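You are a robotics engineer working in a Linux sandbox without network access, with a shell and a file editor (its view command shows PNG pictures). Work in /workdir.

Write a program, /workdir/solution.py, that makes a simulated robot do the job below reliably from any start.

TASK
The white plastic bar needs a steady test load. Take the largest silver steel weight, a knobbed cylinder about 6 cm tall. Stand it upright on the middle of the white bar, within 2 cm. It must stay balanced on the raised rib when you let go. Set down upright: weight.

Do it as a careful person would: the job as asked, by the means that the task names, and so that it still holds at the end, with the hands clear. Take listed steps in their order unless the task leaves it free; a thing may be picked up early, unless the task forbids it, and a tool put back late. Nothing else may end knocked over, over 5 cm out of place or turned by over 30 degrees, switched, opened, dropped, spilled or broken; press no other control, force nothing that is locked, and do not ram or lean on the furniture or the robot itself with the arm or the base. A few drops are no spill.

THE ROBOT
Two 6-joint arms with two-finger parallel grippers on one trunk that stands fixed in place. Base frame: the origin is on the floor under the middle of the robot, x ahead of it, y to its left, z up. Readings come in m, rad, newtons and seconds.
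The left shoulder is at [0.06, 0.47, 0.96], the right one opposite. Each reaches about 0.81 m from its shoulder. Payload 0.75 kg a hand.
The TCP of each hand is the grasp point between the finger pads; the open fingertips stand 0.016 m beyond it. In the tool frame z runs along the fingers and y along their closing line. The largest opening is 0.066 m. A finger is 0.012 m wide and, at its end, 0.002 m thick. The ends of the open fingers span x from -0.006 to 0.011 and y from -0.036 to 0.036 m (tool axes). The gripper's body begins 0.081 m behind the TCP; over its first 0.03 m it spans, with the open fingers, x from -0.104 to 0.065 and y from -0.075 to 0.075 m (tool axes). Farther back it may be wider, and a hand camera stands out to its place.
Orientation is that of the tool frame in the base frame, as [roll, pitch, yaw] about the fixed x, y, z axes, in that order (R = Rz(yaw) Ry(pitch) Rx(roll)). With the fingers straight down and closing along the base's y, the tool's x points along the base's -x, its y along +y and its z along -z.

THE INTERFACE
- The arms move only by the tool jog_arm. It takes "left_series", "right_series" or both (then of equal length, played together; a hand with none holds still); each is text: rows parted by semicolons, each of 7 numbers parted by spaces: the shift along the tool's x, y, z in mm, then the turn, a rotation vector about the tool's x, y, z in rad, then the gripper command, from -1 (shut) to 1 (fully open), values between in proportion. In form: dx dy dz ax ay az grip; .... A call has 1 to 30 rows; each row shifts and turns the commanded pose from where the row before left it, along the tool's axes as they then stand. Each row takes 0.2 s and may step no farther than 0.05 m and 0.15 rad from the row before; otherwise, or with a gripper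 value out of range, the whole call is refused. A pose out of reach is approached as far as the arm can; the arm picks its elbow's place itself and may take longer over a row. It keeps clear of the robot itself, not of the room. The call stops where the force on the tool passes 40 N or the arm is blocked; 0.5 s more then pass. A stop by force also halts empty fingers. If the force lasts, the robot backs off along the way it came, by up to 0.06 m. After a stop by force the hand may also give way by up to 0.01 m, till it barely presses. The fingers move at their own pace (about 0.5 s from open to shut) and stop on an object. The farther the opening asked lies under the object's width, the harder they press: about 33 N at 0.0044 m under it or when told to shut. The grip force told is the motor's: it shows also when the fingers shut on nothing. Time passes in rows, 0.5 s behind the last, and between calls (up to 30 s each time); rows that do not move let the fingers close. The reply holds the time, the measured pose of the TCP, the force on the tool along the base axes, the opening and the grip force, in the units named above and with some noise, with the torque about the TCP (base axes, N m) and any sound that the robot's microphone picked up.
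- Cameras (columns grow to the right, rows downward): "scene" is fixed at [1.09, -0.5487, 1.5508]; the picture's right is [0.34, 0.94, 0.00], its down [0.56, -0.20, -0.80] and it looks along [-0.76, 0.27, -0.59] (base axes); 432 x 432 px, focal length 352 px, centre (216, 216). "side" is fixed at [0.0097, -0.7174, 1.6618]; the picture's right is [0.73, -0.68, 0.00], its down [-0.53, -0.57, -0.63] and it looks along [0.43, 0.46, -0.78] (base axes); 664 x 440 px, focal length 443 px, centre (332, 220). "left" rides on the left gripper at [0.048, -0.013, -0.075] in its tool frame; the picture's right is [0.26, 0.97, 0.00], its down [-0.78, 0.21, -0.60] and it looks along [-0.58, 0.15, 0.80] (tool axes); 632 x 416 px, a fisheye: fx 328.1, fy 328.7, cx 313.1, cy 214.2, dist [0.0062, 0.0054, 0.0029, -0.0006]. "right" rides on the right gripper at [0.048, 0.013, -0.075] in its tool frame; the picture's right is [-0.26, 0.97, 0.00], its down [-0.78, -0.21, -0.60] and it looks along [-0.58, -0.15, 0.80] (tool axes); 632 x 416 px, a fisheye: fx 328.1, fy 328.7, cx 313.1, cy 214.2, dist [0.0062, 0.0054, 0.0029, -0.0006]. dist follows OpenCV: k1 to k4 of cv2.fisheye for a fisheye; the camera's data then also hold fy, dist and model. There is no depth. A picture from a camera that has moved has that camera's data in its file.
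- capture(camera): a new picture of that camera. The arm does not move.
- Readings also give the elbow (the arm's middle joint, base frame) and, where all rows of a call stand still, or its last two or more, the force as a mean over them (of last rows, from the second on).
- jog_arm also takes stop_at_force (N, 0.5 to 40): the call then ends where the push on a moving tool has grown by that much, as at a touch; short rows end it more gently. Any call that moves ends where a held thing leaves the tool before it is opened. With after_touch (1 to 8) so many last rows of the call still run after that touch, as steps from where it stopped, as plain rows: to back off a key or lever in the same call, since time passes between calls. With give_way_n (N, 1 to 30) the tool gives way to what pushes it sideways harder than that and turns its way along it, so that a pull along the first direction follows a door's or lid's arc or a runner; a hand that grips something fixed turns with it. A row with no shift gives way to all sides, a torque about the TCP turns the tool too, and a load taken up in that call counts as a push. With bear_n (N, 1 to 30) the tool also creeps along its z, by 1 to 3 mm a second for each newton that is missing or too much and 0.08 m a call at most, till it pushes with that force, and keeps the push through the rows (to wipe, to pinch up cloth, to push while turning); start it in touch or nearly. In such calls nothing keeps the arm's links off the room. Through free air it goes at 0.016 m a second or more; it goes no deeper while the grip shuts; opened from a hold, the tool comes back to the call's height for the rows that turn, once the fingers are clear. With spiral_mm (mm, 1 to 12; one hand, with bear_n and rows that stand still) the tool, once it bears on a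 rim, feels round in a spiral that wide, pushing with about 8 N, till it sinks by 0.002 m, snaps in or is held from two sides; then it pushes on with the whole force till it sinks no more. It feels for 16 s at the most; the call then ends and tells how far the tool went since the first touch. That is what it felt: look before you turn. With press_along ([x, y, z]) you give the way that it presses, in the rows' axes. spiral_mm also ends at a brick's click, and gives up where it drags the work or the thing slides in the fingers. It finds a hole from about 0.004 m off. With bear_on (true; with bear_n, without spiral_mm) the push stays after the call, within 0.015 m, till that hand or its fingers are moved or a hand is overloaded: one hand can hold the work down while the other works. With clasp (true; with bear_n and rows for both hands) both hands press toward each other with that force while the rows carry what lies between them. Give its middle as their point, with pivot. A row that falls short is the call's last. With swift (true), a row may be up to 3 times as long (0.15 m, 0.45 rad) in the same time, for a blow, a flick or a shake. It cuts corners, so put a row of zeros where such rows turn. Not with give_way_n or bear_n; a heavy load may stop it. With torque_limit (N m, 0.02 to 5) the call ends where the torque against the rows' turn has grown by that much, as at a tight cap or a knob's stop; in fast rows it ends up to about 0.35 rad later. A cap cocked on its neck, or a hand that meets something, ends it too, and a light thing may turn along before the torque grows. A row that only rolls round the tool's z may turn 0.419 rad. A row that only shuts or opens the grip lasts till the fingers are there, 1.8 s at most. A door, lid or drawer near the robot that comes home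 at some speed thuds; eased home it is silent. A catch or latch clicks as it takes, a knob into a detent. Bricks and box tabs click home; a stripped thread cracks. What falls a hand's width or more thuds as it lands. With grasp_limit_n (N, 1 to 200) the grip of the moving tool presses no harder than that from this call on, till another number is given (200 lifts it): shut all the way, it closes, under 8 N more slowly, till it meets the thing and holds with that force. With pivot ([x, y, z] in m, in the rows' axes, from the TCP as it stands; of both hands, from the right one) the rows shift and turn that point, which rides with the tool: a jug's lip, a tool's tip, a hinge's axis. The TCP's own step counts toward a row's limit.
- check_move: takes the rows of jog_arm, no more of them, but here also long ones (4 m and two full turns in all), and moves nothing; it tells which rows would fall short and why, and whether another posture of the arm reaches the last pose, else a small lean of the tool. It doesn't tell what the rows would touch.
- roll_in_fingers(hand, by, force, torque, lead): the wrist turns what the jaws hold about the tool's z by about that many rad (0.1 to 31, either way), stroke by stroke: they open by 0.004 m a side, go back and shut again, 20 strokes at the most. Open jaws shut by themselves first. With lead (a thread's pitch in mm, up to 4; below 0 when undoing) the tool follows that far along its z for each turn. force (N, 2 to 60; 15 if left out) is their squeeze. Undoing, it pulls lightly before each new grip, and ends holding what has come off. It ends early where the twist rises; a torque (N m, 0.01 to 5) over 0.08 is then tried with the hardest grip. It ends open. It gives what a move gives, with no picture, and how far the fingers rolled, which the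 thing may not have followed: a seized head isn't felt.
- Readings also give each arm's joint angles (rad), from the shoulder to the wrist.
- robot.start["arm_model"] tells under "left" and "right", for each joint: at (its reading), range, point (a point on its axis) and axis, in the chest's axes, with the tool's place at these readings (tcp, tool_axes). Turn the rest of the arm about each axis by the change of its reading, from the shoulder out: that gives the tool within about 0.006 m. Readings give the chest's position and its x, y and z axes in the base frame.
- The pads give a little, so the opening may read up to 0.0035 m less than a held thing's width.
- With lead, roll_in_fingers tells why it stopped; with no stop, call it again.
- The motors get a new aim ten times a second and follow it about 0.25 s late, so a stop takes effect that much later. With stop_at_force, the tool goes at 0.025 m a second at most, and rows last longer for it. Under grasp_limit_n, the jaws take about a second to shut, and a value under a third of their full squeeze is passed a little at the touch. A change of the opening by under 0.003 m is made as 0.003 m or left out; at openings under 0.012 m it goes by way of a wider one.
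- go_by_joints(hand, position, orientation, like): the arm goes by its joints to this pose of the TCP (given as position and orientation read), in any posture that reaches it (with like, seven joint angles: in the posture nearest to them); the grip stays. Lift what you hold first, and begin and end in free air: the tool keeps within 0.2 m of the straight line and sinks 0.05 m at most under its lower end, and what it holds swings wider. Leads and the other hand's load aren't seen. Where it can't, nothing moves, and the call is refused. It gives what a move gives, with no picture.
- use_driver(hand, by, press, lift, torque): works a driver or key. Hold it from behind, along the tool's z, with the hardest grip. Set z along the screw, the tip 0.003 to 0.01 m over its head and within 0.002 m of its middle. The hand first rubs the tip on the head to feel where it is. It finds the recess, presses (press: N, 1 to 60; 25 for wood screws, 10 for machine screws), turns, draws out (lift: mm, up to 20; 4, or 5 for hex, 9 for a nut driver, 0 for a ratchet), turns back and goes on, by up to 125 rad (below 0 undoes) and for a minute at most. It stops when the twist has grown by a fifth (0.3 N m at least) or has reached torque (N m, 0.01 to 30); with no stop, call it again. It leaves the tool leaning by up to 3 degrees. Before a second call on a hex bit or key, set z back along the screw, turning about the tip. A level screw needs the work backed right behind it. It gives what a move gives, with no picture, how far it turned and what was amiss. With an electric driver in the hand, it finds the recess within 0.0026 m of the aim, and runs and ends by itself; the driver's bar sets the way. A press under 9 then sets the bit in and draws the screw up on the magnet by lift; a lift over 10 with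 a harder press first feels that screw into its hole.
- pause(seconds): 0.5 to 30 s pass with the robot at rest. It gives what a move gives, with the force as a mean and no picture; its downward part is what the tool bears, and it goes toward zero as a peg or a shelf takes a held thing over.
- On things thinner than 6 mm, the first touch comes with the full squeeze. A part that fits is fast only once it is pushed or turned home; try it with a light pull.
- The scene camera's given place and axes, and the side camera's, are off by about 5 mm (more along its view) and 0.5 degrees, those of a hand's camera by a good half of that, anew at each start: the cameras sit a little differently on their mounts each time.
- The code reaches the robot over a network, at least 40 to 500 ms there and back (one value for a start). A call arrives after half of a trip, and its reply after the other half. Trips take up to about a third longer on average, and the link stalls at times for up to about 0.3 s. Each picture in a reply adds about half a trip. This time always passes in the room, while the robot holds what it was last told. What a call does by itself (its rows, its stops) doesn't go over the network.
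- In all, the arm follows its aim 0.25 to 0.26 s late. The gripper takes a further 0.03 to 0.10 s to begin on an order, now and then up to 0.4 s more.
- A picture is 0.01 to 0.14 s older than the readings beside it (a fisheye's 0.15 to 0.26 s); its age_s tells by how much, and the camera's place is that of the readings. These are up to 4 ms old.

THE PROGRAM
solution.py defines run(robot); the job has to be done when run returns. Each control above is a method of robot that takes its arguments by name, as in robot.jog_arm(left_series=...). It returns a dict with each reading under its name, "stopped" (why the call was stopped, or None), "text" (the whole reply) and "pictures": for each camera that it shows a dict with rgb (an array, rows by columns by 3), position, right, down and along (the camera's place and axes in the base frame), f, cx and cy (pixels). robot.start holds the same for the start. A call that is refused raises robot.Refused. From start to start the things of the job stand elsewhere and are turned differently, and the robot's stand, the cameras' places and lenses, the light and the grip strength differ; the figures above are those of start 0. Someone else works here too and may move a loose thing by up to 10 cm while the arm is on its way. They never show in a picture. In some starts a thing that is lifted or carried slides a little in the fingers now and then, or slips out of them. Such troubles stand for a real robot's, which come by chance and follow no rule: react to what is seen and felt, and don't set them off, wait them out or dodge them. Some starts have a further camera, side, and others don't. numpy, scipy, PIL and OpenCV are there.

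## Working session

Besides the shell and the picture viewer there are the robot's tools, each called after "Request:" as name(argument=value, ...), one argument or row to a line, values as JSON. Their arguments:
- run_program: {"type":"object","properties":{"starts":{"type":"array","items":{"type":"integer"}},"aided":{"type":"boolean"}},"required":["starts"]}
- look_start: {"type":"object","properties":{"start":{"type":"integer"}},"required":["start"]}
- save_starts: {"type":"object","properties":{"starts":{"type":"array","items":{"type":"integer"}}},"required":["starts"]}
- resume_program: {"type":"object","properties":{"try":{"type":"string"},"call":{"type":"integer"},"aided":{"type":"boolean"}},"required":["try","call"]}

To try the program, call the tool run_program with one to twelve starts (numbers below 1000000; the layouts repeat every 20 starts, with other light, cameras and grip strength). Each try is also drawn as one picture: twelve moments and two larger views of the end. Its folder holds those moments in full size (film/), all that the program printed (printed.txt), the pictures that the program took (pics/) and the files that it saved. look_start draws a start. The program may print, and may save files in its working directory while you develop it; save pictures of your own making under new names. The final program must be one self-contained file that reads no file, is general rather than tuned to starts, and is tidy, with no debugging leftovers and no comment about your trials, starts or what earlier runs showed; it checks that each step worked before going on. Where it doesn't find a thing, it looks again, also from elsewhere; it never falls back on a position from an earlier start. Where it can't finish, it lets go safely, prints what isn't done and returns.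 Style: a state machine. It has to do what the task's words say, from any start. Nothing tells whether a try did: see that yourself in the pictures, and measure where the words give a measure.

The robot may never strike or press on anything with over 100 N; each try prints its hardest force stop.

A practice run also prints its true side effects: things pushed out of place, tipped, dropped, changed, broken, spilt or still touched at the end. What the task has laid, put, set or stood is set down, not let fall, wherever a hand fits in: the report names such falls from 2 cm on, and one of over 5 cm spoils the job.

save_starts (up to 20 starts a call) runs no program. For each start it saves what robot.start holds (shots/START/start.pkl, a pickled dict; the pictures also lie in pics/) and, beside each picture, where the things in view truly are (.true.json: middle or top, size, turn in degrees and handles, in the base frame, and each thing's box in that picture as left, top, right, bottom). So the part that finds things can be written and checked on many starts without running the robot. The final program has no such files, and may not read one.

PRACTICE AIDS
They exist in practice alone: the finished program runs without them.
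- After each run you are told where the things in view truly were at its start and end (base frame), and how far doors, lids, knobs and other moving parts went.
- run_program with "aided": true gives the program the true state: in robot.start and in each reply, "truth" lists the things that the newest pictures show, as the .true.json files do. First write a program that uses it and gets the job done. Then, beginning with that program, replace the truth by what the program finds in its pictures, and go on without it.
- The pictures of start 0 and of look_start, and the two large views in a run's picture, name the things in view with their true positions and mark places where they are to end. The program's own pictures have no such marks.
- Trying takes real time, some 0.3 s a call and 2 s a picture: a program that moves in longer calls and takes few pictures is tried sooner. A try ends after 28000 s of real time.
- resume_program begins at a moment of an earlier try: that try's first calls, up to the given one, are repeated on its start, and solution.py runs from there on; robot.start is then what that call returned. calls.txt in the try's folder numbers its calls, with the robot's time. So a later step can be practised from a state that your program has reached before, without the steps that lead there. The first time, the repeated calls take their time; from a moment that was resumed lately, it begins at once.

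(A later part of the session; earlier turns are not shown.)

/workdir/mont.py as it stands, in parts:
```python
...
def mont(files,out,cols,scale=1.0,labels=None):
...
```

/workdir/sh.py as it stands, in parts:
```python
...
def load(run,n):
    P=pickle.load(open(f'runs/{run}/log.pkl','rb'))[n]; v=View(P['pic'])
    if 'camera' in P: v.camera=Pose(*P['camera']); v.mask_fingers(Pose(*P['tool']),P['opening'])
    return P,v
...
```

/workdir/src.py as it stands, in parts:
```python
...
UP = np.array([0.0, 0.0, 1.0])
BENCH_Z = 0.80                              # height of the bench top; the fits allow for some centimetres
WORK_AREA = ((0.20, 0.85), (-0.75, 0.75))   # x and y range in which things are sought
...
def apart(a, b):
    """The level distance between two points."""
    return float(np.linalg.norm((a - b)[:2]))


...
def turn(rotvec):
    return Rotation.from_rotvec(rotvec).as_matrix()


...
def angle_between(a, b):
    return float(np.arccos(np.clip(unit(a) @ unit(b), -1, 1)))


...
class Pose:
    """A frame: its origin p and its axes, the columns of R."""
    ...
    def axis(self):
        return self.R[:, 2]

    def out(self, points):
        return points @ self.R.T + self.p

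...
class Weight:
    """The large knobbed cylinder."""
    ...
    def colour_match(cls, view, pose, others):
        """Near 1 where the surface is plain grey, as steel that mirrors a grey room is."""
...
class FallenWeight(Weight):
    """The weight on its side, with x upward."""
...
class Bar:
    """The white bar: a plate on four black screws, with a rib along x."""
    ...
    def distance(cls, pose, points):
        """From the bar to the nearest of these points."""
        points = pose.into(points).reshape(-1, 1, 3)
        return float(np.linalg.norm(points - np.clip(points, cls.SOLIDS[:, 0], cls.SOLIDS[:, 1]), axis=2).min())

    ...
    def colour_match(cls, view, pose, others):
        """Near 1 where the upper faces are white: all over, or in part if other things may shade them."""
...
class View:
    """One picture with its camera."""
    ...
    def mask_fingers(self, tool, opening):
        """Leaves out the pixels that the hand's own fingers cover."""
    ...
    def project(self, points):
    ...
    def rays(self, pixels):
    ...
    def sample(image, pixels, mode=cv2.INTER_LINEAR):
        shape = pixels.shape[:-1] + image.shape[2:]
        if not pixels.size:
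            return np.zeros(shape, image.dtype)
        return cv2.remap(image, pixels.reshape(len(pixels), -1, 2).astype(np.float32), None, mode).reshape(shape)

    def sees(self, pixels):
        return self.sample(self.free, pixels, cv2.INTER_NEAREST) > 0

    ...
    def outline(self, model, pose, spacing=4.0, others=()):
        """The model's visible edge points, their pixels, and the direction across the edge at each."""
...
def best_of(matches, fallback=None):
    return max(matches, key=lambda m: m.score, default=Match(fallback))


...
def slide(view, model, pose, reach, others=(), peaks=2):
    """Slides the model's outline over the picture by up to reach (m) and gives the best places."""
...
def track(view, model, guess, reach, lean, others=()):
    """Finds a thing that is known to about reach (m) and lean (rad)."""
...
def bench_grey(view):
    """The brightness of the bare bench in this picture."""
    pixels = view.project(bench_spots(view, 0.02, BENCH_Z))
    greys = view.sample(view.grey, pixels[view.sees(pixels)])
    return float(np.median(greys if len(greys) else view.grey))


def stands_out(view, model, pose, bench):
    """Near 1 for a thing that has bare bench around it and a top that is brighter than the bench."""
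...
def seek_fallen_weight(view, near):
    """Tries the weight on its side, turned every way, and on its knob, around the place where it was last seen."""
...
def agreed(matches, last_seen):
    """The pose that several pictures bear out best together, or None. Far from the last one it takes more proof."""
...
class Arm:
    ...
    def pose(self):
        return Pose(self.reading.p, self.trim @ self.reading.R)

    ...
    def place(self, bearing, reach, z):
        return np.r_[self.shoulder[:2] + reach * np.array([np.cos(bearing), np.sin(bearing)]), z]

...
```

```bash
cd /workdir && python3 lg.py 033_start11 | sed -n '/DROP/,$p' | grep -v 'seek \(Bar\|Weight\|Upt\)' | cut -c1-190 | head -135
```

```text
66 DROP at 0.02
67 grip 0.044 -> 0.0443 0.1 | p29c73 T[-79,0,-49]90°
68 grip 0.044 -> 0.0443 0.1 | p30c75scene T[-79,0,-49]90°
69 STATE carry -> None
70 l [0.539,0.111,0.908] miss[0,1,-17] lead[-0,-1,17] rot[1,1,-0] F[-0,-0,-8]
71 l [0.539,0.11,0.926] miss[0,-1,1] lead[-1,-0,16] rot[-0,0,-0] F[2,-1,-8]
72 grip 0.066 -> 0.0659 0.1
73 l [0.539,0.111,0.949] miss[-2,0,-2] lead[-1,-0,16] rot[-0,0,-0] F[1,-0,-9]
74 l [0.488,0.135,0.989] miss[4,-2,9] lead[-5,1,7] rot[-1,-1,-0] F[13,-10,-4]
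75 l [0.271,0.259,1.081] miss[-0,2,1] lead[-4,-0,6] rot[0,-1,-0] F[2,-1,-7]
76 STATE recover -> State.SURVEY
77  | p31c82scene T[-79,0,-49]90°
78  | p32c83side T[-79,0,-49]90°
79  | p33c84 T[-79,0,-49]90°
80  | p34c85 T[-79,0,-49]90°
83   s
84   s
89   seek FallenWeight [(0.47,[0.64,0.125,0.818]),(0.44,[0.639,0.099,0.82])
91   seek FallenWeight [(0.46,[0.723,0.153,0.819]),(0.4,[0.493,0.137,0.818])
93   seek FallenWeight [(0.59,[0.498,0.083,0.814]),(0.45,[0.461,0.09,0.805])
95   seek FallenWeight [(0.25,[0.567,-0.052,0.804]),(0.21,[0.518,-0.056,0.822])
97 STATE survey -> State.PLAN
98  | p35c86scene T[-79,0,-49]90°
99  | p36c87side T[-79,0,-49]90°
100  | p37c88 T[-79,0,-49]90°
101  | p38c89 T[-79,0,-49]90°
102 STATE plan -> State.APPROACH left lean 50 roll 0.0 flip -1 yaw 60 spot [0.423 0.358 0.802]
103 grip 0.066 -> 0.0659 0.1
104 l [0.361,0.122,1.009] miss[-0,1,9] lead[-4,-2,-8] rot[-1,-1,-0] F[0,1,6]
105 l [0.362,0.118,0.888] miss[1,-3,0] lead[-4,1,-9] rot[-0,-0,-0] F[-0,4,4] | p39c93 T[-79,0,-49]90° W.22~18 W.30~19 W.31~56 W.18~13 W.19~9
106 STATE approach -> State.RECOVER
107 l [0.36,0.122,0.894] miss[-2,5,-18] lead[-2,-3,9] rot[2,1,0] F[1,1,-8]
108 l [0.36,0.12,0.913] miss[0,-2,1] lead[-3,-1,8] rot[0,0,-0] F[1,-0,-9]
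109 l [0.303,0.134,0.948] miss[2,-2,4] lead[-4,1,4] rot[-1,-1,-0] F[6,-11,-6]
110 l [0.302,0.138,0.98] miss[-1,3,-4] lead[-3,-2,7] rot[0,-0,0] F[2,-0,-9]
111 l [0.282,0.271,1.09] miss[-3,0,10] lead[0,-3,-3] rot[-0,-0,1] F[-10,6,-8]
112 STATE recover -> State.SURVEY
113  | p40c99scene T[-79,0,-49]90°
114  | p41c100side T[-79,0,-49]90°
115  | p42c101 T[-79,0,-49]90°
116  | p43c102 T[-79,0,-49]90°
125   seek FallenWeight [(0.45,[0.64,0.125,0.818]),(0.42,[0.55,0.136,0.817])
127   seek FallenWeight [(0.45,[0.723,0.153,0.819]),(0.43,[0.552,0.165,0.817])
129   seek FallenWeight [(0.6,[0.5,0.08,0.818]),(0.49,[0.451,0.097,0.823])
131   seek FallenWeight [(0.22,[0.57,-0.08,0.839]),(0.17,[0.584,-0.06,0.82])
133 STATE survey -> State.PLAN
134  | p44c103scene T[-79,0,-49]90°
135  | p45c104side T[-79,0,-49]90°
136  | p46c105 T[-79,0,-49]90°
137  | p47c106 T[-79,0,-49]90°
138 STATE plan -> State.APPROACH left lean 40 roll 0.0 flip 1 yaw 60 spot [0.423 0.358 0.802]
139 grip 0.066 -> 0.0659 0.0
140 l [0.381,0.112,1.007] miss[-0,-3,7] lead[-1,1,-10] rot[-1,-2,1] F[-1,-1,6]
141 l [0.384,0.113,0.892] miss[3,-1,-0] lead[-4,2,-10] rot[-0,-0,-0] F[0,-2,6] | p48c111 T[-79,0,-49]90° W.09~32 W.10~15 W.10~26 W.08~38 W.06~25
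142 STATE approach -> State.RECOVER
143 l [0.381,0.117,0.894] miss[-3,4,-22] lead[-1,-2,12] rot[2,2,-0] F[-0,0,-9]
144 l [0.383,0.116,0.918] miss[2,-0,2] lead[-3,-2,9] rot[-0,0,0] F[4,-6,-7]
145 l [0.336,0.129,0.953] miss[2,-2,5] lead[-5,0,4] rot[-0,-1,-0] F[8,-12,-4]
146 l [0.333,0.132,0.979] miss[-3,3,-5] lead[-2,-3,9] rot[1,0,-0] F[1,-1,-9]
147 l [0.287,0.266,1.088] miss[2,-5,8] lead[-4,2,1] rot[1,-1,1] F[9,-10,5]
148 STATE recover -> State.SURVEY
149  | p49c118scene T[-79,0,-49]90°
150  | p50c119side T[-79,0,-49]90°
151  | p51c120 T[-79,0,-49]90°
152  | p52c121 T[-79,0,-49]90°
156   s
161   seek FallenWeight [(0.45,[0.582,0.098,0.821]),(0.44,[0.639,0.125,0.818])
163   seek FallenWeight [(0.44,[0.723,0.153,0.819]),(0.38,[0.54,0.146,0.818])
165   seek FallenWeight [(0.59,[0.498,0.084,0.817]),(0.48,[0.453,0.097,0.817])
167   seek FallenWeight [(0.21,[0.568,-0.083,0.842]),(0.16,[0.598,-0.062,0.826])
169 STATE survey -> State.PLAN
170  | p53c122scene T[-79,0,-49]90°
171  | p54c123side T[-79,0,-49]90°
172  | p55c124 T[-79,0,-49]90°
173  | p56c125 T[-79,0,-49]90°
174 STATE plan -> State.APPROACH left lean 30 roll 0.0 flip -1 yaw -90 spot [0.423 0.358 0.802]
175 grip 0.066 -> 0.0659 0.0
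176 l [0.397,0.115,1.004] miss[-2,4,4] lead[-1,-3,-4] rot[-0,-0,-0] F[-8,12,-3]
177 l [0.402,0.106,0.9] miss[4,-5,8] lead[-4,2,-12] rot[-1,-0,0] F[-0,-2,6] | p57c129 T[-79,0,-49]90° W.26~43 W.56~25 W.56~60 W.24~48 W.26~46
178 l [0.434,0.155,0.887] miss[-2,0,-8] lead[-2,1,-4] rot[0,0,-0] F[-3,3,-1] | p58c131 T[-79,0,-49]90° W.58~2
179 l [0.474,0.147,0.884] miss[-2,1,3] lead[-1,1,-7] rot[0,-0,0] F[-12,11,-0] | p59c133 T[-79,0,-49]90° W.58~3
180 l [0.489,0.147,0.856] miss[0,0,1] lead[-1,0,-8] rot[0,0,0] F[-11,8,3] | p60c135 T[-79,0,-49]90° W.62~2
181 l [0.499,0.146,0.838] miss[1,-1,0] lead[-2,1,-8] rot[0,-0,-0] F[-7,7,4] | p61c137 T[-79,0,-49]90° W.63~2
182 l [0.505,0.147,0.825] miss[-0,0,-1] lead[-2,0,-7] rot[0,-0,-0] F[-12,9,4] | p62c139 T[-79,0,-49]90° W.67~1
183 STATE approach -> State.GRASP
184 grip 0.0 -> 0.0372 23.9 | p63c141 T[-79,-1,-49]90° W.64~1 h[5,-0,2]
185 STATE grasp -> State.TURN_UP
186 l [0.507,0.148,0.882] miss[1,1,-8] lead[1,-5,27] rot[0,1,0] F[0,-0,-14]
187 l [0.509,0.146,0.894] miss[2,-2,3] lead[-0,-3,24] rot[-0,-0,0] F[14,-10,-11] | p64c144 T[-76,-1,20]91° W.70~0 h[4,-1,2]
188 l [0.427,0.353,0.903] miss[4,-4,16] lead[-3,2,7] rot[-3,2,-0] F[11,-2,-11] | p65c146 T[-169,210,22]88° W.80~2 h[6,-1,2]
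189 STATE turn_up -> State.SET_ASIDE
190 l [0.427,0.355,0.891] miss[-0,2,0] lead[-3,0,8] rot[-0,-0,-0] F[16,0,-9]
191 l [0.428,0.355,0.882] miss[1,0,3] lead[-6,0,-5] rot[0,-0,-0] F[3,1,2]
192 l [0.427,0.354,0.87] miss[-1,-1,1] lead[-5,1,-6] rot[0,0,-0] F[0,0,1]
193 l [0.428,0.354,0.858] miss[1,-0,0] lead[-6,1,-6] rot[0,-0,0] F[1,1,2]
194 l [0.426,0.353,0.846] miss[-1,-1,-1] lead[-4,2,-5] rot[-0,0,-0] F[-2,1,0]
195 l [0.427,0.354,0.836] miss[1,0,0] lead[-5,2,-6] rot[-0,-0,-0] F[2,0,1]
196 l [0.428,0.353,0.832] miss[1,-0,1] lead[-7,2,-7] rot[-0,-0,0] F[2,1,4]
197 l [0.428,0.354,0.83] miss[-0,0,2] lead[-6,1,-9] rot[-0,-0,0] F[-13,1,7]
198 l [0.428,0.354,0.83] miss[0,-0,4] lead[-7,2,-13] rot[-0,-0,0] F[-6,3,14]
199 grip 0.066 -> 0.0636 0.1
200 l [0.422,0.354,0.834] miss[-3,1,-17] lead[-1,1,7] rot[0,2,0] F[-1,0,-10]
201 l [0.427,0.353,0.855] miss[4,-1,4] lead[-5,2,3] rot[0,-1,0] F[14,-1,-8]
202 l [0.418,0.391,0.883] miss[-4,-2,-2] lead[-1,3,5] rot[-0,1,0] F[-0,-2,-9] | p66c160 T[-167,208,-49]90° W.63~13 W.63~15 W.28~20 W.63~13 W.63~13
203 STATE set_aside -> State.PLAN
204  | p67c161scene T[-167,208,-49]90°
205  | p68c162side T[-167,208,-49]90°
206  | p69c163 T[-167,208,-49]90°
207  | p70c164 T[-167,208,-49]90°
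208 l [0.42,0.394,0.984] miss[2,3,0] lead[-3,0,5] rot[-0,0,-0] F[0,-0,-8]
209 l [0.36,0.471,1.081] miss[0,1,1] lead[-3,-1,4] rot[0,1,-1] F[-0,1,-8]
210 STATE plan -> State.SURVEY
211  | p71c167scene T[-167,208,-49]90°
212  | p72c168side T[-167,208,-49]90°
213  | p73c169 T[-167,208,-49]90°
214  | p74c170 T[-167,208,-49]90°
217   s
223   seek FallenWeight [(0.53,[0.434,0.309,0.817]),(0.52,[0.438,0.364,0.819])
225   seek FallenWeight [(0.39,[0.545,0.163,0.819]),(0.38,[0.602,0.186,0.818])
227   seek FallenWeight [(0.42,[0.422,0.315,0.793]),(0.34,[0.683,0.409,0.815])
229   s
230   s B.00/.00~0 B.00/.00~0 B.00/.00~0 B.00/.00~0 B.00/.00~0
231 STATE survey -> State.PLAN
232  | p75c171scene T[-167,208,-49]90°
233  | p76c172side T[-167,208,-49]90°
234  | p77c173 T[-167,208,-49]90°
235  | p78c174 T[-167,208,-49]90°
236 STATE plan -> State.APPROACH left lean 40 roll -0.2 flip 1 yaw 30 spot [0.44  0.47  0.802]
237 grip 0.066 -> 0.0659 0.1
238 l [0.419,0.433,1.007] miss[0,-2,7] lead[-3,1,-7] rot[-1,-1,-1] F[2,1,5]
239 l [0.422,0.435,0.895] miss[3,1,1] lead[-6,0,-8] rot[-0,-0,0] F[2,2,6] | p79c178 T[-212,249,-49]90° W.23~44 W.09~49 W.23~24 W.15~31 W.11~30
240 STATE approach -> State.RECOVER
241 l [0.417,0.434,0.904] miss[-5,-1,-15] lead[-2,2,6] rot[-1,2,0] F[0,0,-9]
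242 l [0.418,0.434,0.919] miss[1,0,0] lead[-2,1,6] rot[0,0,0] F[2,0,-9]
243 l [0.406,0.483,0.95] miss[1,-3,0] lead[-3,3,6] rot[-0,0,0] F[1,-1,-10]
```

```bash
cd /workdir && python3 lg.py 033_start11 | sed -n '245,$p' | grep -v 'seek \(Weight\|Upt\)' | grep 'STATE\|W\.\|seek Fallen\|!!' | grep -v 'recover\|survey' | cut -c1-170; grep -n 'seek Bar' runs/033_start11/out.txt | sed -n 5,8p | cut -c1-200; cat mont.py show.sh | head -30
```

```text
259   seek FallenWeight [(0.49,[0.379,0.398,0.818]),(0.47,[0.419,0.371,0.819])
261   seek FallenWeight [(0.44,[0.33,0.206,0.819]),(0.39,[0.24,0.215,0.819])
263   seek FallenWeight [(0.43,[0.638,0.258,0.833]),(0.39,[0.632,0.258,0.835])
272 STATE plan -> State.APPROACH left lean 40 roll 0.2 flip 1 yaw -90 spot [0.436 0.527 0.802]
275 l [0.413,0.273,0.899] miss[3,-2,4] lead[-5,2,-9] rot[-0,-0,-0] F[0,-1,5] | p88c195 T[-212,249,-49]90° W.16~19 W.14~19 W.24~19 W.16~16 W.11~22
276 STATE approach -> State.RECOVER
295   seek FallenWeight [(0.49,[0.379,0.398,0.818]),(0.48,[0.419,0.372,0.818])
297   seek FallenWeight [(0.32,[0.283,0.213,0.819]),(0.32,[0.254,0.23,0.819])
299   seek FallenWeight [(0.44,[0.402,0.346,0.807]),(0.35,[0.351,0.363,0.826])
309 STATE plan -> State.SURVEY
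322   seek FallenWeight [(0.48,[0.379,0.398,0.818]),(0.47,[0.387,0.357,0.82])
324   seek FallenWeight [(0.29,[0.203,0.259,0.818]),(0.28,[0.247,0.283,0.818])
326   seek FallenWeight [(0.51,[0.356,0.351,0.788]),(0.46,[0.4,0.347,0.827])
335 STATE plan -> State.APPROACH left lean 10 roll 0.0 flip 1 yaw 60 spot [0.44  0.47  0.802]
338 l [0.423,0.359,0.888] miss[5,-3,4] lead[-5,1,-8] rot[-0,-0,-0] F[2,-1,6] | p105c221 T[-212,249,-49]90° W.32~22 W.32~24 W.33~24 W.28~24 W.13~23
339 STATE approach -> State.RECOVER
358   seek FallenWeight [(0.48,[0.379,0.398,0.818]),(0.47,[0.419,0.371,0.819])
360   seek FallenWeight [(0.41,[0.554,0.159,0.819]),(0.39,[0.313,0.252,0.819])
362   seek FallenWeight [(0.5,[0.397,0.347,0.817]),(0.36,[0.353,0.359,0.81])
371 STATE plan -> State.APPROACH left lean 40 roll 0.2 flip 1 yaw -60 spot [0.44  0.47  0.802]
374 l [0.414,0.273,0.898] miss[4,-2,3] lead[-6,2,-9] rot[-0,-0,-0] F[3,-3,4] | p114c238 T[-212,249,-49]90° W.14~32 W.06~14 W.24~18 W.15~16 W.12~23
375 STATE approach -> State.RECOVER
394   seek FallenWeight [(0.48,[0.379,0.398,0.818]),(0.47,[0.419,0.371,0.819])
396   seek FallenWeight [(0.33,[0.207,0.289,0.82]),(0.33,[0.251,0.23,0.819])
398   seek FallenWeight [(0.42,[0.352,0.358,0.801]),(0.38,[0.638,0.403,0.849])
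408 STATE plan -> State.SURVEY
421   seek FallenWeight [(0.47,[0.386,0.357,0.82]),(0.46,[0.419,0.37,0.819])
423   seek FallenWeight [(0.32,[0.192,0.304,0.819]),(0.28,[0.247,0.282,0.817])
425   seek FallenWeight [(0.4,[0.345,0.367,0.827]),(0.33,[0.652,0.408,0.85])
434 STATE plan -> State.APPROACH left lean 50 roll 0.0 flip -1 yaw 0 spot [0.436 0.527 0.802]
437 l [0.397,0.496,0.898] miss[5,2,4] lead[-6,-0,-7] rot[-0,-1,-0] F[1,2,6] | p131c264 T[-212,249,-49]90° W.32~12 W.32~16 W.32~14 W.32~24 W.31~22
438 STATE approach -> State.RECOVER
457   seek FallenWeight [(0.46,[0.419,0.371,0.819]),(0.46,[0.389,0.368,0.819])
459   seek FallenWeight [(0.42,[0.554,0.16,0.819]),(0.42,[0.238,0.171,0.819])
461   seek FallenWeight [(0.53,[0.397,0.345,0.818]),(0.4,[0.639,0.257,0.833])
471 STATE plan -> State.SURVEY
484   seek FallenWeight [(0.46,[0.386,0.357,0.82]),(0.46,[0.418,0.371,0.818])
486   seek FallenWeight [(0.41,[0.554,0.159,0.819]),(0.37,[0.575,0.142,0.819])
488   seek FallenWeight [(0.47,[0.356,0.351,0.787]),(0.46,[0.4,0.352,0.828])
497 STATE plan -> State.APPROACH left lean 10 roll 0.0 flip 1 yaw 60 spot [0.44  0.47  0.802]
500 l [0.433,0.366,0.895] miss[4,-3,3] lead[-6,1,-9] rot[0,-0,-0] F[2,-1,6] | p148c291 T[-212,249,-49]90° W.37~29 W.22~26 W.37~29 W.29~17 W.19~25
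501 STATE approach -> State.RECOVER
520   seek FallenWeight [(0.46,[0.418,0.372,0.818]),(0.44,[0.388,0.4,0.82])
522   seek FallenWeight [(0.4,[0.554,0.16,0.819]),(0.37,[0.575,0.142,0.819])
524   seek FallenWeight [(0.48,[0.398,0.346,0.814]),(0.34,[0.645,0.402,0.837])
533 STATE plan -> State.APPROACH left lean 40 roll -0.2 flip 1 yaw 90 spot [0.436 0.527 0.802]
536 !! left hand out of reach,approached as far as the arm can: row 9 (row 9: the arm would meet the robot's body; short by 0.005 m and 0.0 rad)
538 STATE approach -> None
558   seek FallenWeight [(0.47,[0.387,0.357,0.82]),(0.46,[0.418,0.372,0.818])
560   seek FallenWeight [(0.49,[0.31,0.235,0.818]),(0.44,[0.17,0.169,0.819])
562   seek FallenWeight [(0.35,[0.586,0.227,0.844]),(0.34,[0.638,0.262,0.843])
147:    seek Bar [(0.55, [0.6, 0.132, 0.8]), (0.28, [0.591, 0.129, 0.801]), (0.27, [0.583, 0.12, 0.801])]
148:    seek Bar [(0.78, [0.587, 0.139, 0.802]), (0.47, [0.741, -0.54, 0.803]), (0.38, [0.746, -0.538, 0.8])]
149:    seek Bar [(0.73, [0.542, 0.085, 0.796])]
150:    seek Bar [(0.59, [0.724, -0.522, 0.793])]
import cv2, numpy as np, sys
def mont(files,out,cols,scale=1.0,labels=None):
    ims=[cv2.imread(f) if isinstance(f,str) else f for f in files]
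    ims=[cv2.resize(i,None,fx=scale,fy=scale,interpolation=cv2.INTER_AREA if scale<1 else cv2.INTER_CUBIC) for i in ims]
    h=max(i.shape[0] for i in ims); w=max(i.shape[1] for i in ims)
    rows=(len(ims)+cols-1)//cols
    M=np.zeros((h*rows,w*cols,3),np.uint8)
    for k,i in enumerate(ims):
        M[k//cols*h:k//cols*h+i.shape[0],k%cols*w:k%cols*w+i.shape[1]]=i
        cv2.putText(M,str(labels[k] if labels else k),(k%cols*w+4,k//cols*h+16),0,0.55,(0,255,255),1)
    cv2.imwrite(out,M)
#!/bin/bash
cat runs/$1/printed.txt | cut -c1-170
```

```bash
cd /workdir && export OMP_NUM_THREADS=1; cat > q8.py <<'E'
import pickle,sys,numpy as np,cv2
from mont import mont
P=pickle.load(open(f'runs/{sys.argv[1]}/log.pkl','rb'))
ids=list(map(int,sys.argv[2:]))
mont([np.clip(P[i]['pic']['rgb'][...,::-1]*1.3,0,255).astype(np.uint8) for i in ids],'v/q8.png',3,0.8,[f"{i} {P[i]['cam']}" for i in ids])
E
python3 q8.py 033_start11 31 32 33 80 81 82 88 105 131
```

```text
(no output)
```

View /workdir/v/q8.png

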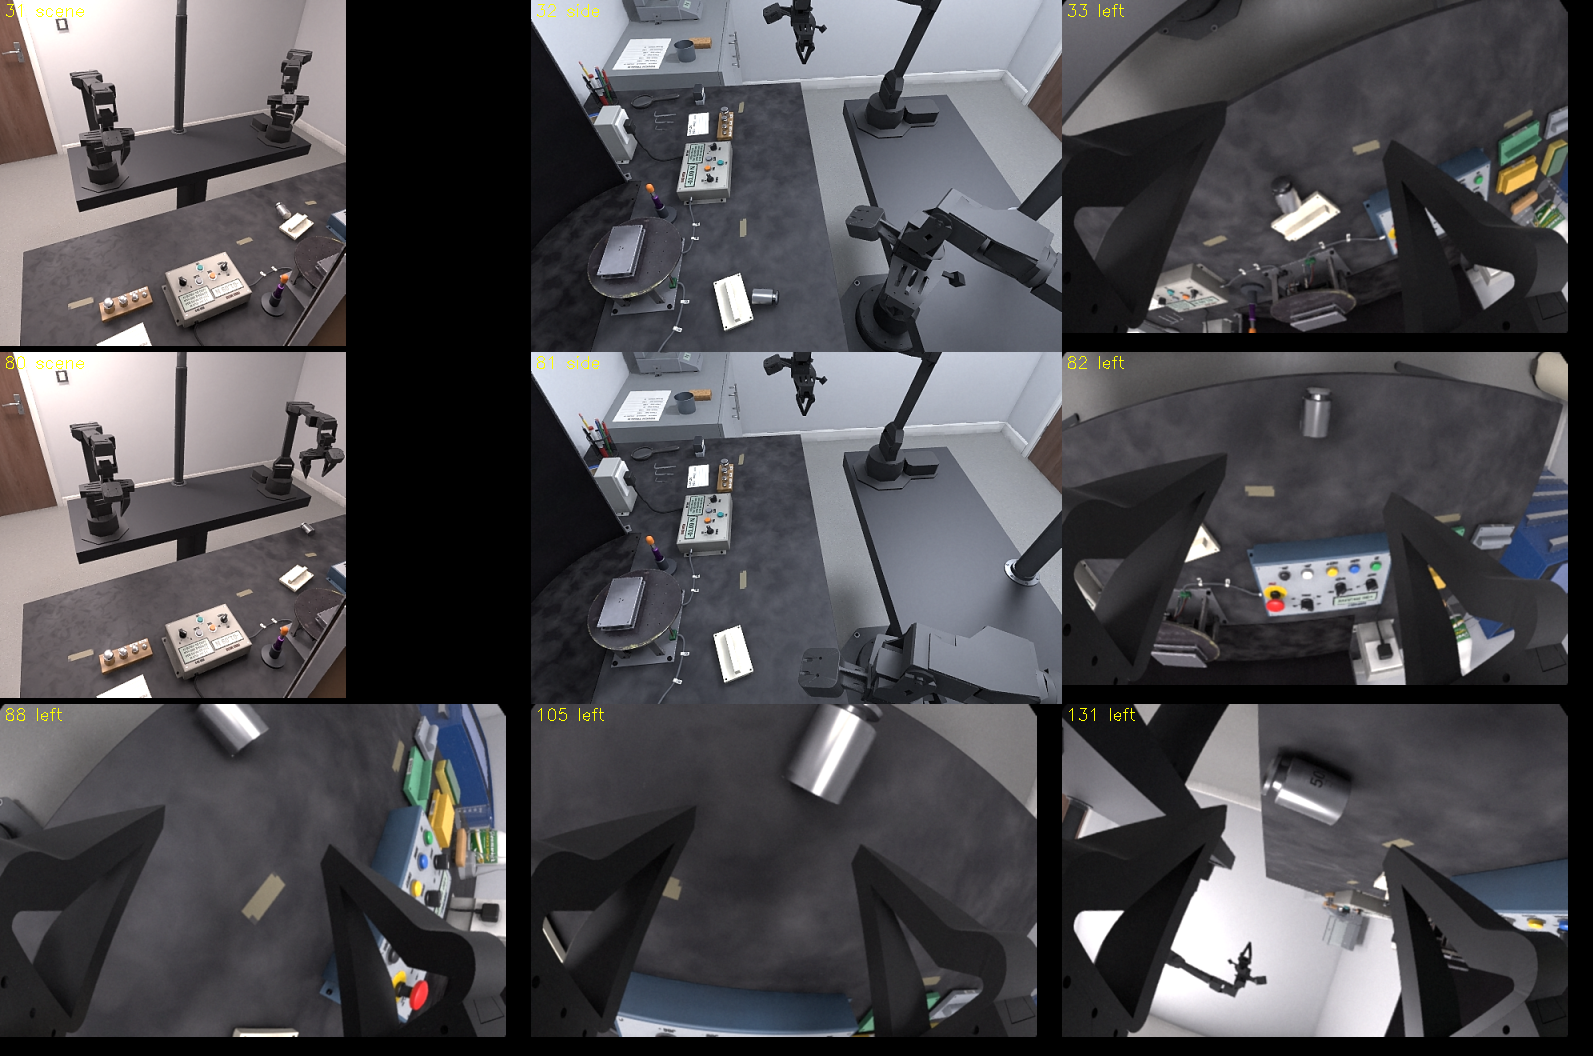

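```bash
cd /workdir && export OMP_NUM_THREADS=1; cat > q9.py <<'E'
import pickle,sys,numpy as np,cv2
from src import *
P=pickle.load(open('runs/033_start11/log.pkl','rb'))
def view(i):
    p=P[i]; v=View(p['pic'])
    if 'camera' in p: v.camera=Pose(*p['camera']); v.mask_fingers(Pose(*p['tool']),p['opening'])
    return v
T=[]
for i,px in ((32,None),(80,None),(82,(319,77)),(31,None)):
    v=view(i); t=[t for t in P[i]['truth'] if t['name']=='500 g test weight']; 
    c=np.array(t[0]['centre']) if t else c
    if px: r=v.rays(np.array([px],float))[0]; cc=v.camera.p+r*(.819-v.camera.p[2])/r[2]; print('apparent',cc,'true',c); c=cc
    res=[]
    for yaw in np.arange(16)*np.pi/8:
        R=turn(yaw*UP)@turn([0,-np.pi/2,0]); g=Pose(c-R@Weight.MIDDLE,R)
        m=track(v,FallenWeight,g,0.02 if v.on_hand else .008,0.12 if v.on_hand else .05); s=slide(v,FallenWeight,g,0.03)
        res.append((m.score,np.degrees(yaw),m,s[0].score,stands_out(v,FallenWeight,m.pose,bench_grey(v)),FallenWeight.colour_match(v,m.pose,())))
    res.sort(key=lambda r:-r[0])
    for r in res[:3]: print(i,'score %.2f yaw %.0f slide %.2f stands %.2f col %.2f'%(r[0],r[1],r[3],r[4],r[5]),r[2].pose.out(Weight.MIDDLE).round(3),r[2].pose.axis.round(2))
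    im=cv2.resize(np.clip(v.rgb*1.5,0,255).astype(np.uint8),None,fx=4,fy=4,interpolation=cv2.INTER_CUBIC)
    im=np.pad(im,((200,200),(200,200),(0,0)))
    _,pp,_=v.outline(Weight,res[0][2].pose,2.)
    for x,y in pp*4+201.5: cv2.circle(im,(int(x),int(y)),1,(0,255,0),-1)
    for x,y in v.project(res[0][2].pose.out(FallenWeight.AROUND))*4+201.5: cv2.circle(im,(int(x),int(y)),2,(255,0,0),-1)
    x,y=(pp.mean(0)*4+200).astype(int); T.append(im[y-190:y+190,x-190:x+190])
cv2.imwrite('v/q9.png',np.hstack(T)[...,::-1])
E
python3 q9.py
```

```text
32 score 0.54 yaw 0 slide 0.31 stands 1.00 col 1.00 [0.51  0.139 0.82 ] [-1.    0.05 -0.02]
32 score 0.48 yaw 180 slide 0.35 stands 0.96 col 1.00 [0.521 0.14  0.822] [ 1.   -0.03  0.01]
32 score 0.41 yaw 338 slide 0.19 stands 1.00 col 1.00 [0.507 0.14  0.821] [-0.93  0.37 -0.  ]
80 score 0.51 yaw 0 slide 0.30 stands 1.00 col 1.00 [0.384 0.39  0.81 ] [-1.    0.01  0.  ]
80 score 0.48 yaw 112 slide 0.28 stands 1.00 col 1.00 [0.38  0.385 0.807] [ 0.38 -0.93 -0.  ]
80 score 0.48 yaw 270 slide 0.34 stands 1.00 col 1.00 [0.382 0.393 0.815] [0. 1. 0.]
apparent [0.37016447 0.35619288 0.819     ] true [0.375 0.391 0.819]
82 score 0.53 yaw 0 slide 0.17 stands 1.00 col 1.00 [0.37  0.353 0.812] [-0.96  0.23 -0.15]
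82 score 0.53 yaw 338 slide 0.26 stands 1.00 col 1.00 [0.37  0.353 0.811] [-0.96  0.25 -0.14]
82 score 0.40 yaw 158 slide 0.21 stands 1.00 col 1.00 [0.383 0.35  0.807] [ 0.96 -0.27  0.08]
31 score 0.50 yaw 180 slide 0.22 stands 0.92 col 1.00 [0.516 0.139 0.811] [ 1.   -0.02 -0.01]
31 score 0.47 yaw 158 slide 0.26 stands 0.64 col 1.00 [0.522 0.148 0.815] [ 0.93 -0.37 -0.02]
31 score 0.46 yaw 338 slide 0.30 stands 1.00 col 1.00 [0.516 0.141 0.812] [-0.93  0.37 -0.01]
```

View /workdir/v/q9.png

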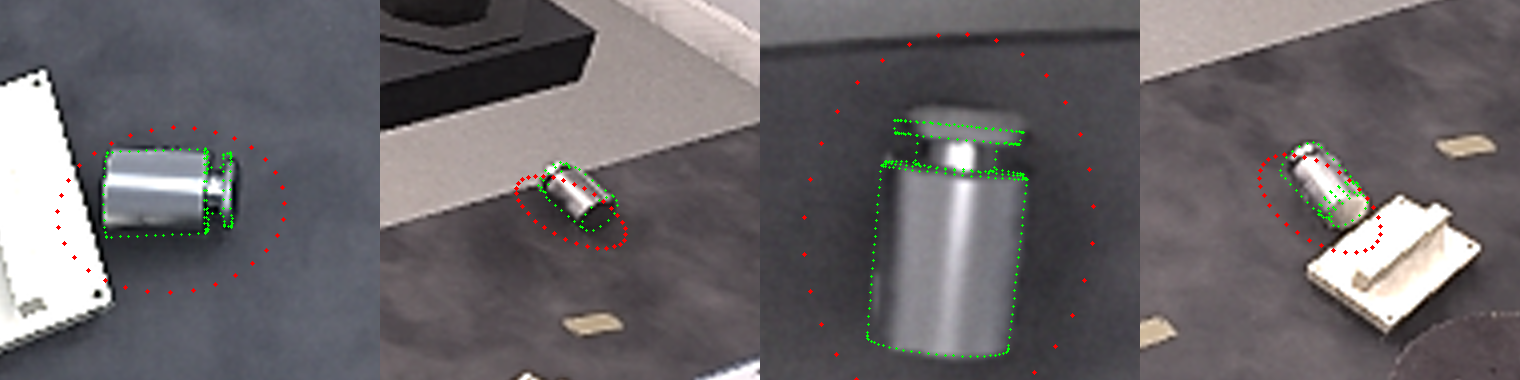

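```bash
cd /workdir && export OMP_NUM_THREADS=1; nproc; cat > r1.py <<'E'
import pickle,glob,numpy as np,re
from src import *
S=[]
for d in sorted(glob.glob('runs/0*')):
    try: P=pickle.load(open(d+'/log.pkl','rb'))
    except Exception: continue
    cur=None; C=[]; b=None; B=[]
    for p in P:
        for t in p.get('truth') or []:
            if t['name']=='500 g test weight': cur=(np.array(t['centre']),t.get('tilt'),t.get('yaw'))
            if t['name']=='white bar': b=(np.array(t['centre']),t.get('yaw'))
        C.append(cur); B.append(b)
    seen=[]
    for i,p in enumerate(P):
        if p['cam']!='scene' or C[i] is None: continue
        j=i+1
        while j<len(P) and P[j]['cam']!='right' and j<i+3: j+=1
        if j>=len(P) or P[j]['cam']!='right' or P[j-1]['cam']!='left' or any(q['cam']=='scene' for q in P[i+1:j]) or j-i<2: continue
        c=C[j]
        if not c[1] or abs(c[1]-90)>15 or c[0][2]>0.83: continue
        key=np.r_[c[0],P[j-1]['tool'][0],P[j]['tool'][0]]
        if any(np.abs(key-k).max()<0.03 for k in seen): continue
        seen.append(key)
        ax=None
        for k in range(len(P)):
            if C[k] is not None and np.linalg.norm(C[k][0]-c[0])<0.004:
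                for call in P[k]['calls']:
                    if call[0]=='Weight' and call[5]>0.55 and call[2]<0.009 and abs(call[4][1][2,2])<.3: ax=call[4][1][:,2]
        S.append(dict(run=d[5:],i=i,pics=[{k:v for k,v in q.items() if k not in('calls','truth')} for q in P[i:j+1]],c=c[0],yaw=c[2],axis=ax,bar=B[j]))
        print(d[5:],i,c[0],c[2],None if ax is None else round(np.degrees(np.arctan2(ax[1],ax[0]))),end=' | ')
pickle.dump(S,open('lying.pkl','wb')); print(len(S))
E
python3 r1.py
```

```text
1Traceback (most recent call last):
  File "/workdir/r1.py", line 9, in <module>
    for t in p.get('truth') or []:
             ^^^^^
AttributeError: 'tuple' object has no attribute 'get'
```

```bash
cd /workdir && export OMP_NUM_THREADS=1; sed -i "s/^    cur=None; C=\[\]/    if not P or not isinstance(P,list) or not isinstance(P[0],dict): continue\n    cur=None; C=[]/" r1.py && python3 r1.py
```

```text
015_start7 15 [ 0.493 -0.033  0.819] -76.0 11 | 015_start7 48 [ 0.452 -0.277  0.819] 21.0 None | 015_start7 54 [ 0.489 -0.337  0.819] -137.0 -51 | 015_start7 73 [ 0.412 -0.301  0.819] -132.0 -44 | 015_start7 82 [ 0.412 -0.301  0.819] -132.0 -44 | 015_start7 101 [ 0.41  -0.297  0.819] -132.0 -44 | 015_start7 162 [ 0.383 -0.173  0.819] -120.0 -32 | 015_start7 172 [ 0.383 -0.173  0.819] -120.0 -32 | 016_start12 14 [ 0.44  -0.091  0.819] -73.0 -161 | 016_start16 15 [ 0.435 -0.068  0.019] 114.0 None | 016_start16 19 [ 0.435 -0.068  0.019] 114.0 None | 016_start16 23 [ 0.435 -0.068  0.019] 114.0 None | 016_start16 27 [ 0.435 -0.068  0.019] 114.0 None | 016_start16 31 [ 0.435 -0.068  0.019] 114.0 None | 016_start5 12 [ 0.43  -0.126  0.819] -40.0 54 | 016_start5 30 [ 0.39  -0.244  0.819] 11.0 106 | 026_start0 41 [0.452 0.064 0.819] -89.0 179 | 026_start2 82 [0.387 0.054 0.819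] -77.0 -167 | 026_start4 43 [ 0.418 -0.042  0.819] -1.0 -92 | 026_start7 30 [0.477 0.091 0.819] -80.0 -169 | 026_start7 48 [0.477 0.091 0.819] -80.0 -169 | 026_start7 65 [0.507 0.058 0.819] 102.0 -167 | 026_start7 69 [0.507 0.058 0.819] 102.0 -167 | 027_start3 80 [0.353 0.327 0.819] -179.0 87 | 030_start3 18 [0.33  0.281 0.819] 173.0 80 | 030_start3 22 [0.33  0.281 0.819] 173.0 80 | 030_start3 30 [0.33  0.281 0.819] 173.0 80 | 030_start3 34 [0.33  0.281 0.819] 173.0 80 | 031_start10 29 [0.457 0.037 0.819] -107.0 None | 031_start10 69 [0.457 0.037 0.819] -107.0 None | 031_start11 52 [0.487 0.154 0.819] 98.0 -173 | 031_start12 39 [0.48  0.072 0.819] -82.0 -168 | 031_start12 48 [0.48  0.072 0.819] -82.0 -168 | 031_start13 33 [0.416 0.168 0.819] 115.0 -152 | 031_start8 41 [0.479 0.084 0.819] -84.0 -175 | 033_start10 60 [0.38  0.33  0.819] 157.0 70 | 033_start11 31 [0.508 0.142 0.819] -99.0 168 | 033_start11 67 [0.42  0.35  0.819] -173.0 None | 033_start11 71 [0.42  0.35  0.819] -173.0 None | 033_start11 80 [0.375 0.391 0.819] -98.0 None | 033_start11 89 [0.375 0.391 0.819] -98.0 None | 033_start11 97 [0.375 0.391 0.819] -98.0 None | 033_start12 28 [0.482 0.069 0.819] -66.0 -153 | 033_start13 31 [0.461 0.161 0.819] 70.0 159 | 033_start13 46 [0.461 0.158 0.819] 69.0 159 | 033_start2 53 [0.372 0.095 0.819] 114.0 -154 | 033_start2 71 [0.382 0.366 0.819] 144.0 -124 | 033_start2 75 [0.382 0.366 0.819] 144.0 -124 | 033_start2 90 [0.463 0.359 0.819] -26.0 -114 | 033_start7 41 [0.481 0.096 0.819] -54.0 -143 | 50
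```

```bash
cd /workdir && export OMP_NUM_THREADS=1; cat > r2.py <<'E'
import pickle,sys,time,numpy as np,importlib
M=importlib.import_module(sys.argv[1]); globals().update({k:v for k,v in vars(M).items() if not k.startswith('__')})
S=[s for s in pickle.load(open('lying.pkl','rb')) if s['c'][2]>.8]
for s in S:
    if s['run']=='033_start11' and s['c'][0]<.38: s['axis']=np.array([-.99,.14,0])
    if s['run']=='031_start10': s['axis']=np.array([.95,-.3,0])
sel=eval(sys.argv[2]) if len(sys.argv)>2 else range(len(S))
def mk(p):
    v=View(p['pic'])
    if 'camera' in p: v.camera=Pose(*p['camera']); v.mask_fingers(Pose(*p['tool']),p['opening'])
    return v
def err(s,pose):
    a=s['axis']; d=apart(pose.out(Weight.MIDDLE),s['c'])
    if a is None:
        y=np.radians(s['yaw']+90); a=np.array([np.cos(y),np.sin(y),0]); e=np.degrees(angle_between(a,pose.axis)); return d*1000,min(e,180-e)
    return d*1000,np.degrees(angle_between(a,pose.axis))
ok=0;n=0;good=0
for k in sel:
    s=S[k]; t=time.time(); views=[mk(p) for p in s['pics']]
    bar=Pose([*s['bar'][0][:2],.8],turn(np.radians(s['bar'][1])*UP)); last=Pose([s['c'][0]+.03,s['c'][1]-.04,.8])
    ms=[];txt=''
    for v in views:
        m=[m for m in seek_fallen_weight(v,last.p) if Bar.distance(bar,m.pose.out(Weight.MIDDLE))>.01]; ms+=m
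        T=[x for x in m if err(s,x.pose)[0]<(80 if v.on_hand else 25) and err(s,x.pose)[1]<25]; F=[x for x in m if x not in T]
        txt+=' %.2f/%.2f'%(best_of(T).score,best_of(F).score); good+=best_of(T).score>max(best_of(F).score,.4)
    w=agreed(ms,last); e=err(s,w) if w else (999,999); n+=1; ok+=e[0]<35 and e[1]<20
    print(k,s['run'],s['i'],txt,'-> %.0f mm %.0f deg'%e,'' if e[0]<35 and e[1]<20 else 'BAD','%.0fs'%(time.time()-t),flush=True)
print(ok,n,'good views',good)
E
cp src.py src_old.py; timeout 570 python3 r2.py src_old
```

```text
0 015_start7 15  0.41/0.27 0.00/0.43 0.00/0.02 0.68/0.50 -> 9 mm 11 deg  20s
1 015_start7 48  0.00/0.29 0.55/0.37 0.00/0.00 0.66/0.46 -> 2 mm 1 deg  21s
2 015_start7 54  0.00/0.11 0.60/0.48 0.00/0.00 0.60/0.48 -> 3 mm 6 deg  17s
3 015_start7 73  0.00/0.37 0.34/0.35 0.00/0.00 0.59/0.48 -> 1 mm 1 deg  19s
4 015_start7 82  0.00/0.29 0.58/0.44 0.00/0.00 0.52/0.37 -> 3 mm 1 deg  18s
5 015_start7 101  0.00/0.29 0.58/0.43 0.00/0.00 0.63/0.41 -> 1 mm 1 deg  18s
6 015_start7 162  0.39/0.35 0.44/0.39 0.00/0.00 0.61/0.43 -> 1 mm 9 deg  21s
7 015_start7 172  0.44/0.33 0.46/0.37 0.00/0.00 0.51/0.39 -> 1 mm 9 deg  20s
8 016_start12 14  0.54/0.39 0.54/0.44 0.00/0.42 0.61/0.46 -> 3 mm 4 deg  21s
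9 016_start5 12  0.45/0.38 0.00/0.41 0.00/0.44 0.62/0.36 -> 8 mm 9 deg  21s
10 016_start5 30  0.34/0.40 0.00/0.40 0.00/0.00 0.67/0.27 -> 5 mm 1 deg  15s
11 026_start0 41  0.54/0.36 0.46/0.42 0.48/0.41 0.00/0.26 -> 8 mm 1 deg  21s
12 026_start2 82  0.00/0.41 0.42/0.33 0.52/0.43 0.00/0.40 -> 11 mm 9 deg  27s
13 026_start4 43  0.60/0.39 0.63/0.50 0.57/0.46 0.53/0.50 -> 4 mm 1 deg  27s
14 026_start7 30  0.40/0.33 0.34/0.36 0.00/0.49 0.00/0.23 -> 34 mm 175 deg BAD 27s
15 026_start7 48  0.40/0.32 0.33/0.36 0.56/0.47 0.00/0.22 -> 3 mm 12 deg  30s
16 026_start7 65  0.38/0.31 0.38/0.44 0.00/0.45 0.00/0.24 -> 999 mm 999 deg BAD 28s
17 026_start7 69  0.38/0.32 0.38/0.41 0.53/0.51 0.00/0.19 -> 39 mm 170 deg BAD 21s
18 027_start3 80  0.00/0.16 0.56/0.43 0.53/0.45 0.00/0.00 -> 1 mm 3 deg  22s
19 030_start3 18  0.00/0.31 0.47/0.39 0.80/0.35 0.00/0.00 -> 3 mm 10 deg  24s
20 030_start3 22  0.00/0.29 0.47/0.40 0.00/0.41 0.00/0.00 -> 999 mm 999 deg BAD 17s
21 030_start3 30  0.00/0.17 0.47/0.40 0.00/0.48 0.00/0.33 -> 999 mm 999 deg BAD 29s
22 030_start3 34  0.00/0.21 0.36/0.40 0.55/0.50 0.58/0.39 -> 12 mm 4 deg  33s
23 031_start10 29  0.42/0.45 0.45/0.42 0.56/0.48 0.00/0.21 -> 8 mm 4 deg  30s
```

```bash
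cd /workdir && export OMP_NUM_THREADS=1; cat > new1.py <<'E'
from src import *
def pale_spots(view, near, count=4):
    """The middles of small pale things on the bench around this place."""
    steps = np.arange(-0.26, 0.26, 0.004)
    grid = np.stack(np.meshgrid(near[0] + steps, near[1] + steps, BENCH_Z + 0.025), -1)[:, :, 0]
    pixels = view.project(grid)
    light = view.sample((view.rgb / view.cast).min(2).astype(np.float32), pixels) / bench_grey(view)
    light = np.clip(light * view.sees(pixels), 1.0, 2.0)
    pale = cv2.GaussianBlur(light, (0, 0), 3) - cv2.GaussianBlur(light, (0, 0), 9)
    peaks = (pale >= cv2.dilate(pale, np.ones((9, 9)))) & (pale > 0.05) & (grid[..., 0] > WORK_AREA[0][0])
    order=np.argsort(-pale[peaks])
    return grid[peaks][order][:count], pale[peaks][order][:count]
E
cat > r3.py <<'E'
import pickle,sys,numpy as np
from new1 import *
S=[s for s in pickle.load(open('lying.pkl','rb')) if s['c'][2]>.8]
def mk(p):
    v=View(p['pic'])
    if 'camera' in p: v.camera=Pose(*p['camera']); v.mask_fingers(Pose(*p['tool']),p['opening'])
    return v
for k,s in enumerate(S):
    txt=''
    for p in s['pics']:
        v=mk(p); sp,val=pale_spots(v,s['c']+[.03,-.04,0],99)
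        d=np.array([apart(x,s['c']) for x in sp]+[9]); i=d.argmin()
        txt+='  #%2d/%2d %3.0fmm %.2f'%(i,len(sp),d[i]*1000,val[i]) if d[i]<(.08 if v.on_hand else .03) else '  %-17s'%('-' if v.sees(v.project(s['c'][None]))[0] else '.')
    print('%2d %-12s'%(k,s['run']),txt)
E
python3 r3.py
```

```text
 0 015_start7     # 0/ 9  11mm 0.45  # 0/21   7mm 0.48  .                  # 1/19  24mm 0.50
 1 015_start7     .                  # 3/23  13mm 0.38  .                  # 4/16  17mm 0.39
 2 015_start7     .                  # 5/22   4mm 0.36  .                  # 1/18  17mm 0.48
 3 015_start7     .                  #10/21  16mm 0.27  .                  # 6/14   4mm 0.44
 4 015_start7     .                  # 3/24   4mm 0.40  .                  # 1/19  12mm 0.53
 5 015_start7     .                  # 2/23   4mm 0.40  .                  # 5/ 9  30mm 0.29
 6 015_start7     # 1/ 5   2mm 0.25  # 3/22   7mm 0.41  .                  # 7/11   4mm 0.25
 7 015_start7     # 0/ 5  16mm 0.45  # 0/24   6mm 0.56  .                  # 1/13  12mm 0.53
 8 016_start12    # 1/ 7  11mm 0.42  # 0/15   6mm 0.46  .                  # 1/18  20mm 0.52
 9 016_start5     # 0/12  11mm 0.44  # 2/24   8mm 0.42  .                  # 3/19  10mm 0.42
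10 016_start5     # 0/ 9   2mm 0.31  #11/28  22mm 0.17  .                  # 0/ 4  10mm 0.47
11 026_start0     # 1/24   6mm 0.50  # 2/22   7mm 0.43  # 0/12  34mm 0.46  .                
12 026_start2     -                  # 4/15   2mm 0.43  # 0/18  25mm 0.50  .                
13 026_start4     # 6/17  10mm 0.37  # 6/13   8mm 0.37  # 0/20  11mm 0.48  # 0/ 8   2mm 0.38
14 026_start7     # 2/11   7mm 0.39  # 3/20   4mm 0.37  # 2/16  20mm 0.40  .                
15 026_start7     # 2/12   7mm 0.38  # 3/18   4mm 0.36  # 3/20  18mm 0.40  .                
16 026_start7     # 1/10   8mm 0.43  # 1/19   6mm 0.45  # 0/16  18mm 0.51  .                
17 026_start7     # 2/11   8mm 0.42  # 1/19   6mm 0.45  # 0/ 4  30mm 0.57  .                
18 027_start3     .                  # 1/15  10mm 0.51  # 1/14  16mm 0.53  .                
19 030_start3     .                  # 1/15  16mm 0.47  # 5/10  15mm 0.43  .                
20 030_start3     # 6/ 7  30mm 0.06  # 1/18  16mm 0.44  # 6/11  50mm 0.26  .                
21 030_start3     .                  # 1/20  16mm 0.46  # 1/20  13mm 0.53  .                
22 030_start3     .                  # 2/18  16mm 0.44  # 1/10  29mm 0.51  # 2/23  13mm 0.44
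23 031_start10    # 1/13  12mm 0.49  # 1/13   7mm 0.40  # 0/16  37mm 0.47  .                
24 031_start10    # 1/12  12mm 0.43  # 6/14   7mm 0.35  # 0/17  39mm 0.46  .                
25 031_start11    # 2/14  18mm 0.53  # 1/11   7mm 0.46  # 0/16  55mm 0.53  .                
26 031_start12    # 2/10  15mm 0.38  # 4/19   4mm 0.39  # 2/15   6mm 0.40  .                
27 031_start12    # 2/ 9  15mm 0.38  # 4/21   4mm 0.39  # 2/22  18mm 0.43  .                
28 031_start13    # 3/16  10mm 0.46  # 0/19  19mm 0.50  # 3/15  24mm 0.46  .                
29 031_start8     # 2/16   2mm 0.42  # 6/25   7mm 0.41  # 2/17  26mm 0.44  .                
30 033_start10    .                  # 1/12  12mm 0.52  # 2/10  13mm 0.41  .                
31 033_start11    # 1/18  13mm 0.44  # 2/13   8mm 0.32  # 0/17  23mm 0.44  .                
32 033_start11    #19/20  27mm 0.08  .                  # 1/ 8  39mm 0.43  .                
33 033_start11    #12/15  24mm 0.13  .                  # 0/14  57mm 0.54  .                
34 033_start11    # 2/12  27mm 0.29  .                  # 3/14  36mm 0.35  .                
35 033_start11    # 2/15  27mm 0.28  .                  # 5/13  36mm 0.35  .                
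36 033_start11    # 2/14  27mm 0.30  .                  # 3/10  40mm 0.40  .                
37 033_start12    # 4/11  15mm 0.30  # 7/21   4mm 0.31  # 2/13   4mm 0.36  .                
38 033_start13    # 3/17   6mm 0.47  # 0/24   4mm 0.55  # 3/13  18mm 0.42  .                
39 033_start13    # 3/17  10mm 0.47  # 0/20   4mm 0.57  # 1/17  20mm 0.48  .                
40 033_start2     -                  # 3/14   4mm 0.43  # 0/19  27mm 0.52  .                
41 033_start2     # 6/14  25mm 0.33  .                  # 1/ 8  30mm 0.43  .                
42 033_start2     # 6/16  24mm 0.31  .                  # 2/14  16mm 0.45  .                
43 033_start2     # 2/19  17mm 0.32  .                  # 2/19  13mm 0.40  .                
44 033_start7     # 2/12   8mm 0.39  # 2/19   4mm 0.32  # 2/16   7mm 0.39  .                
```

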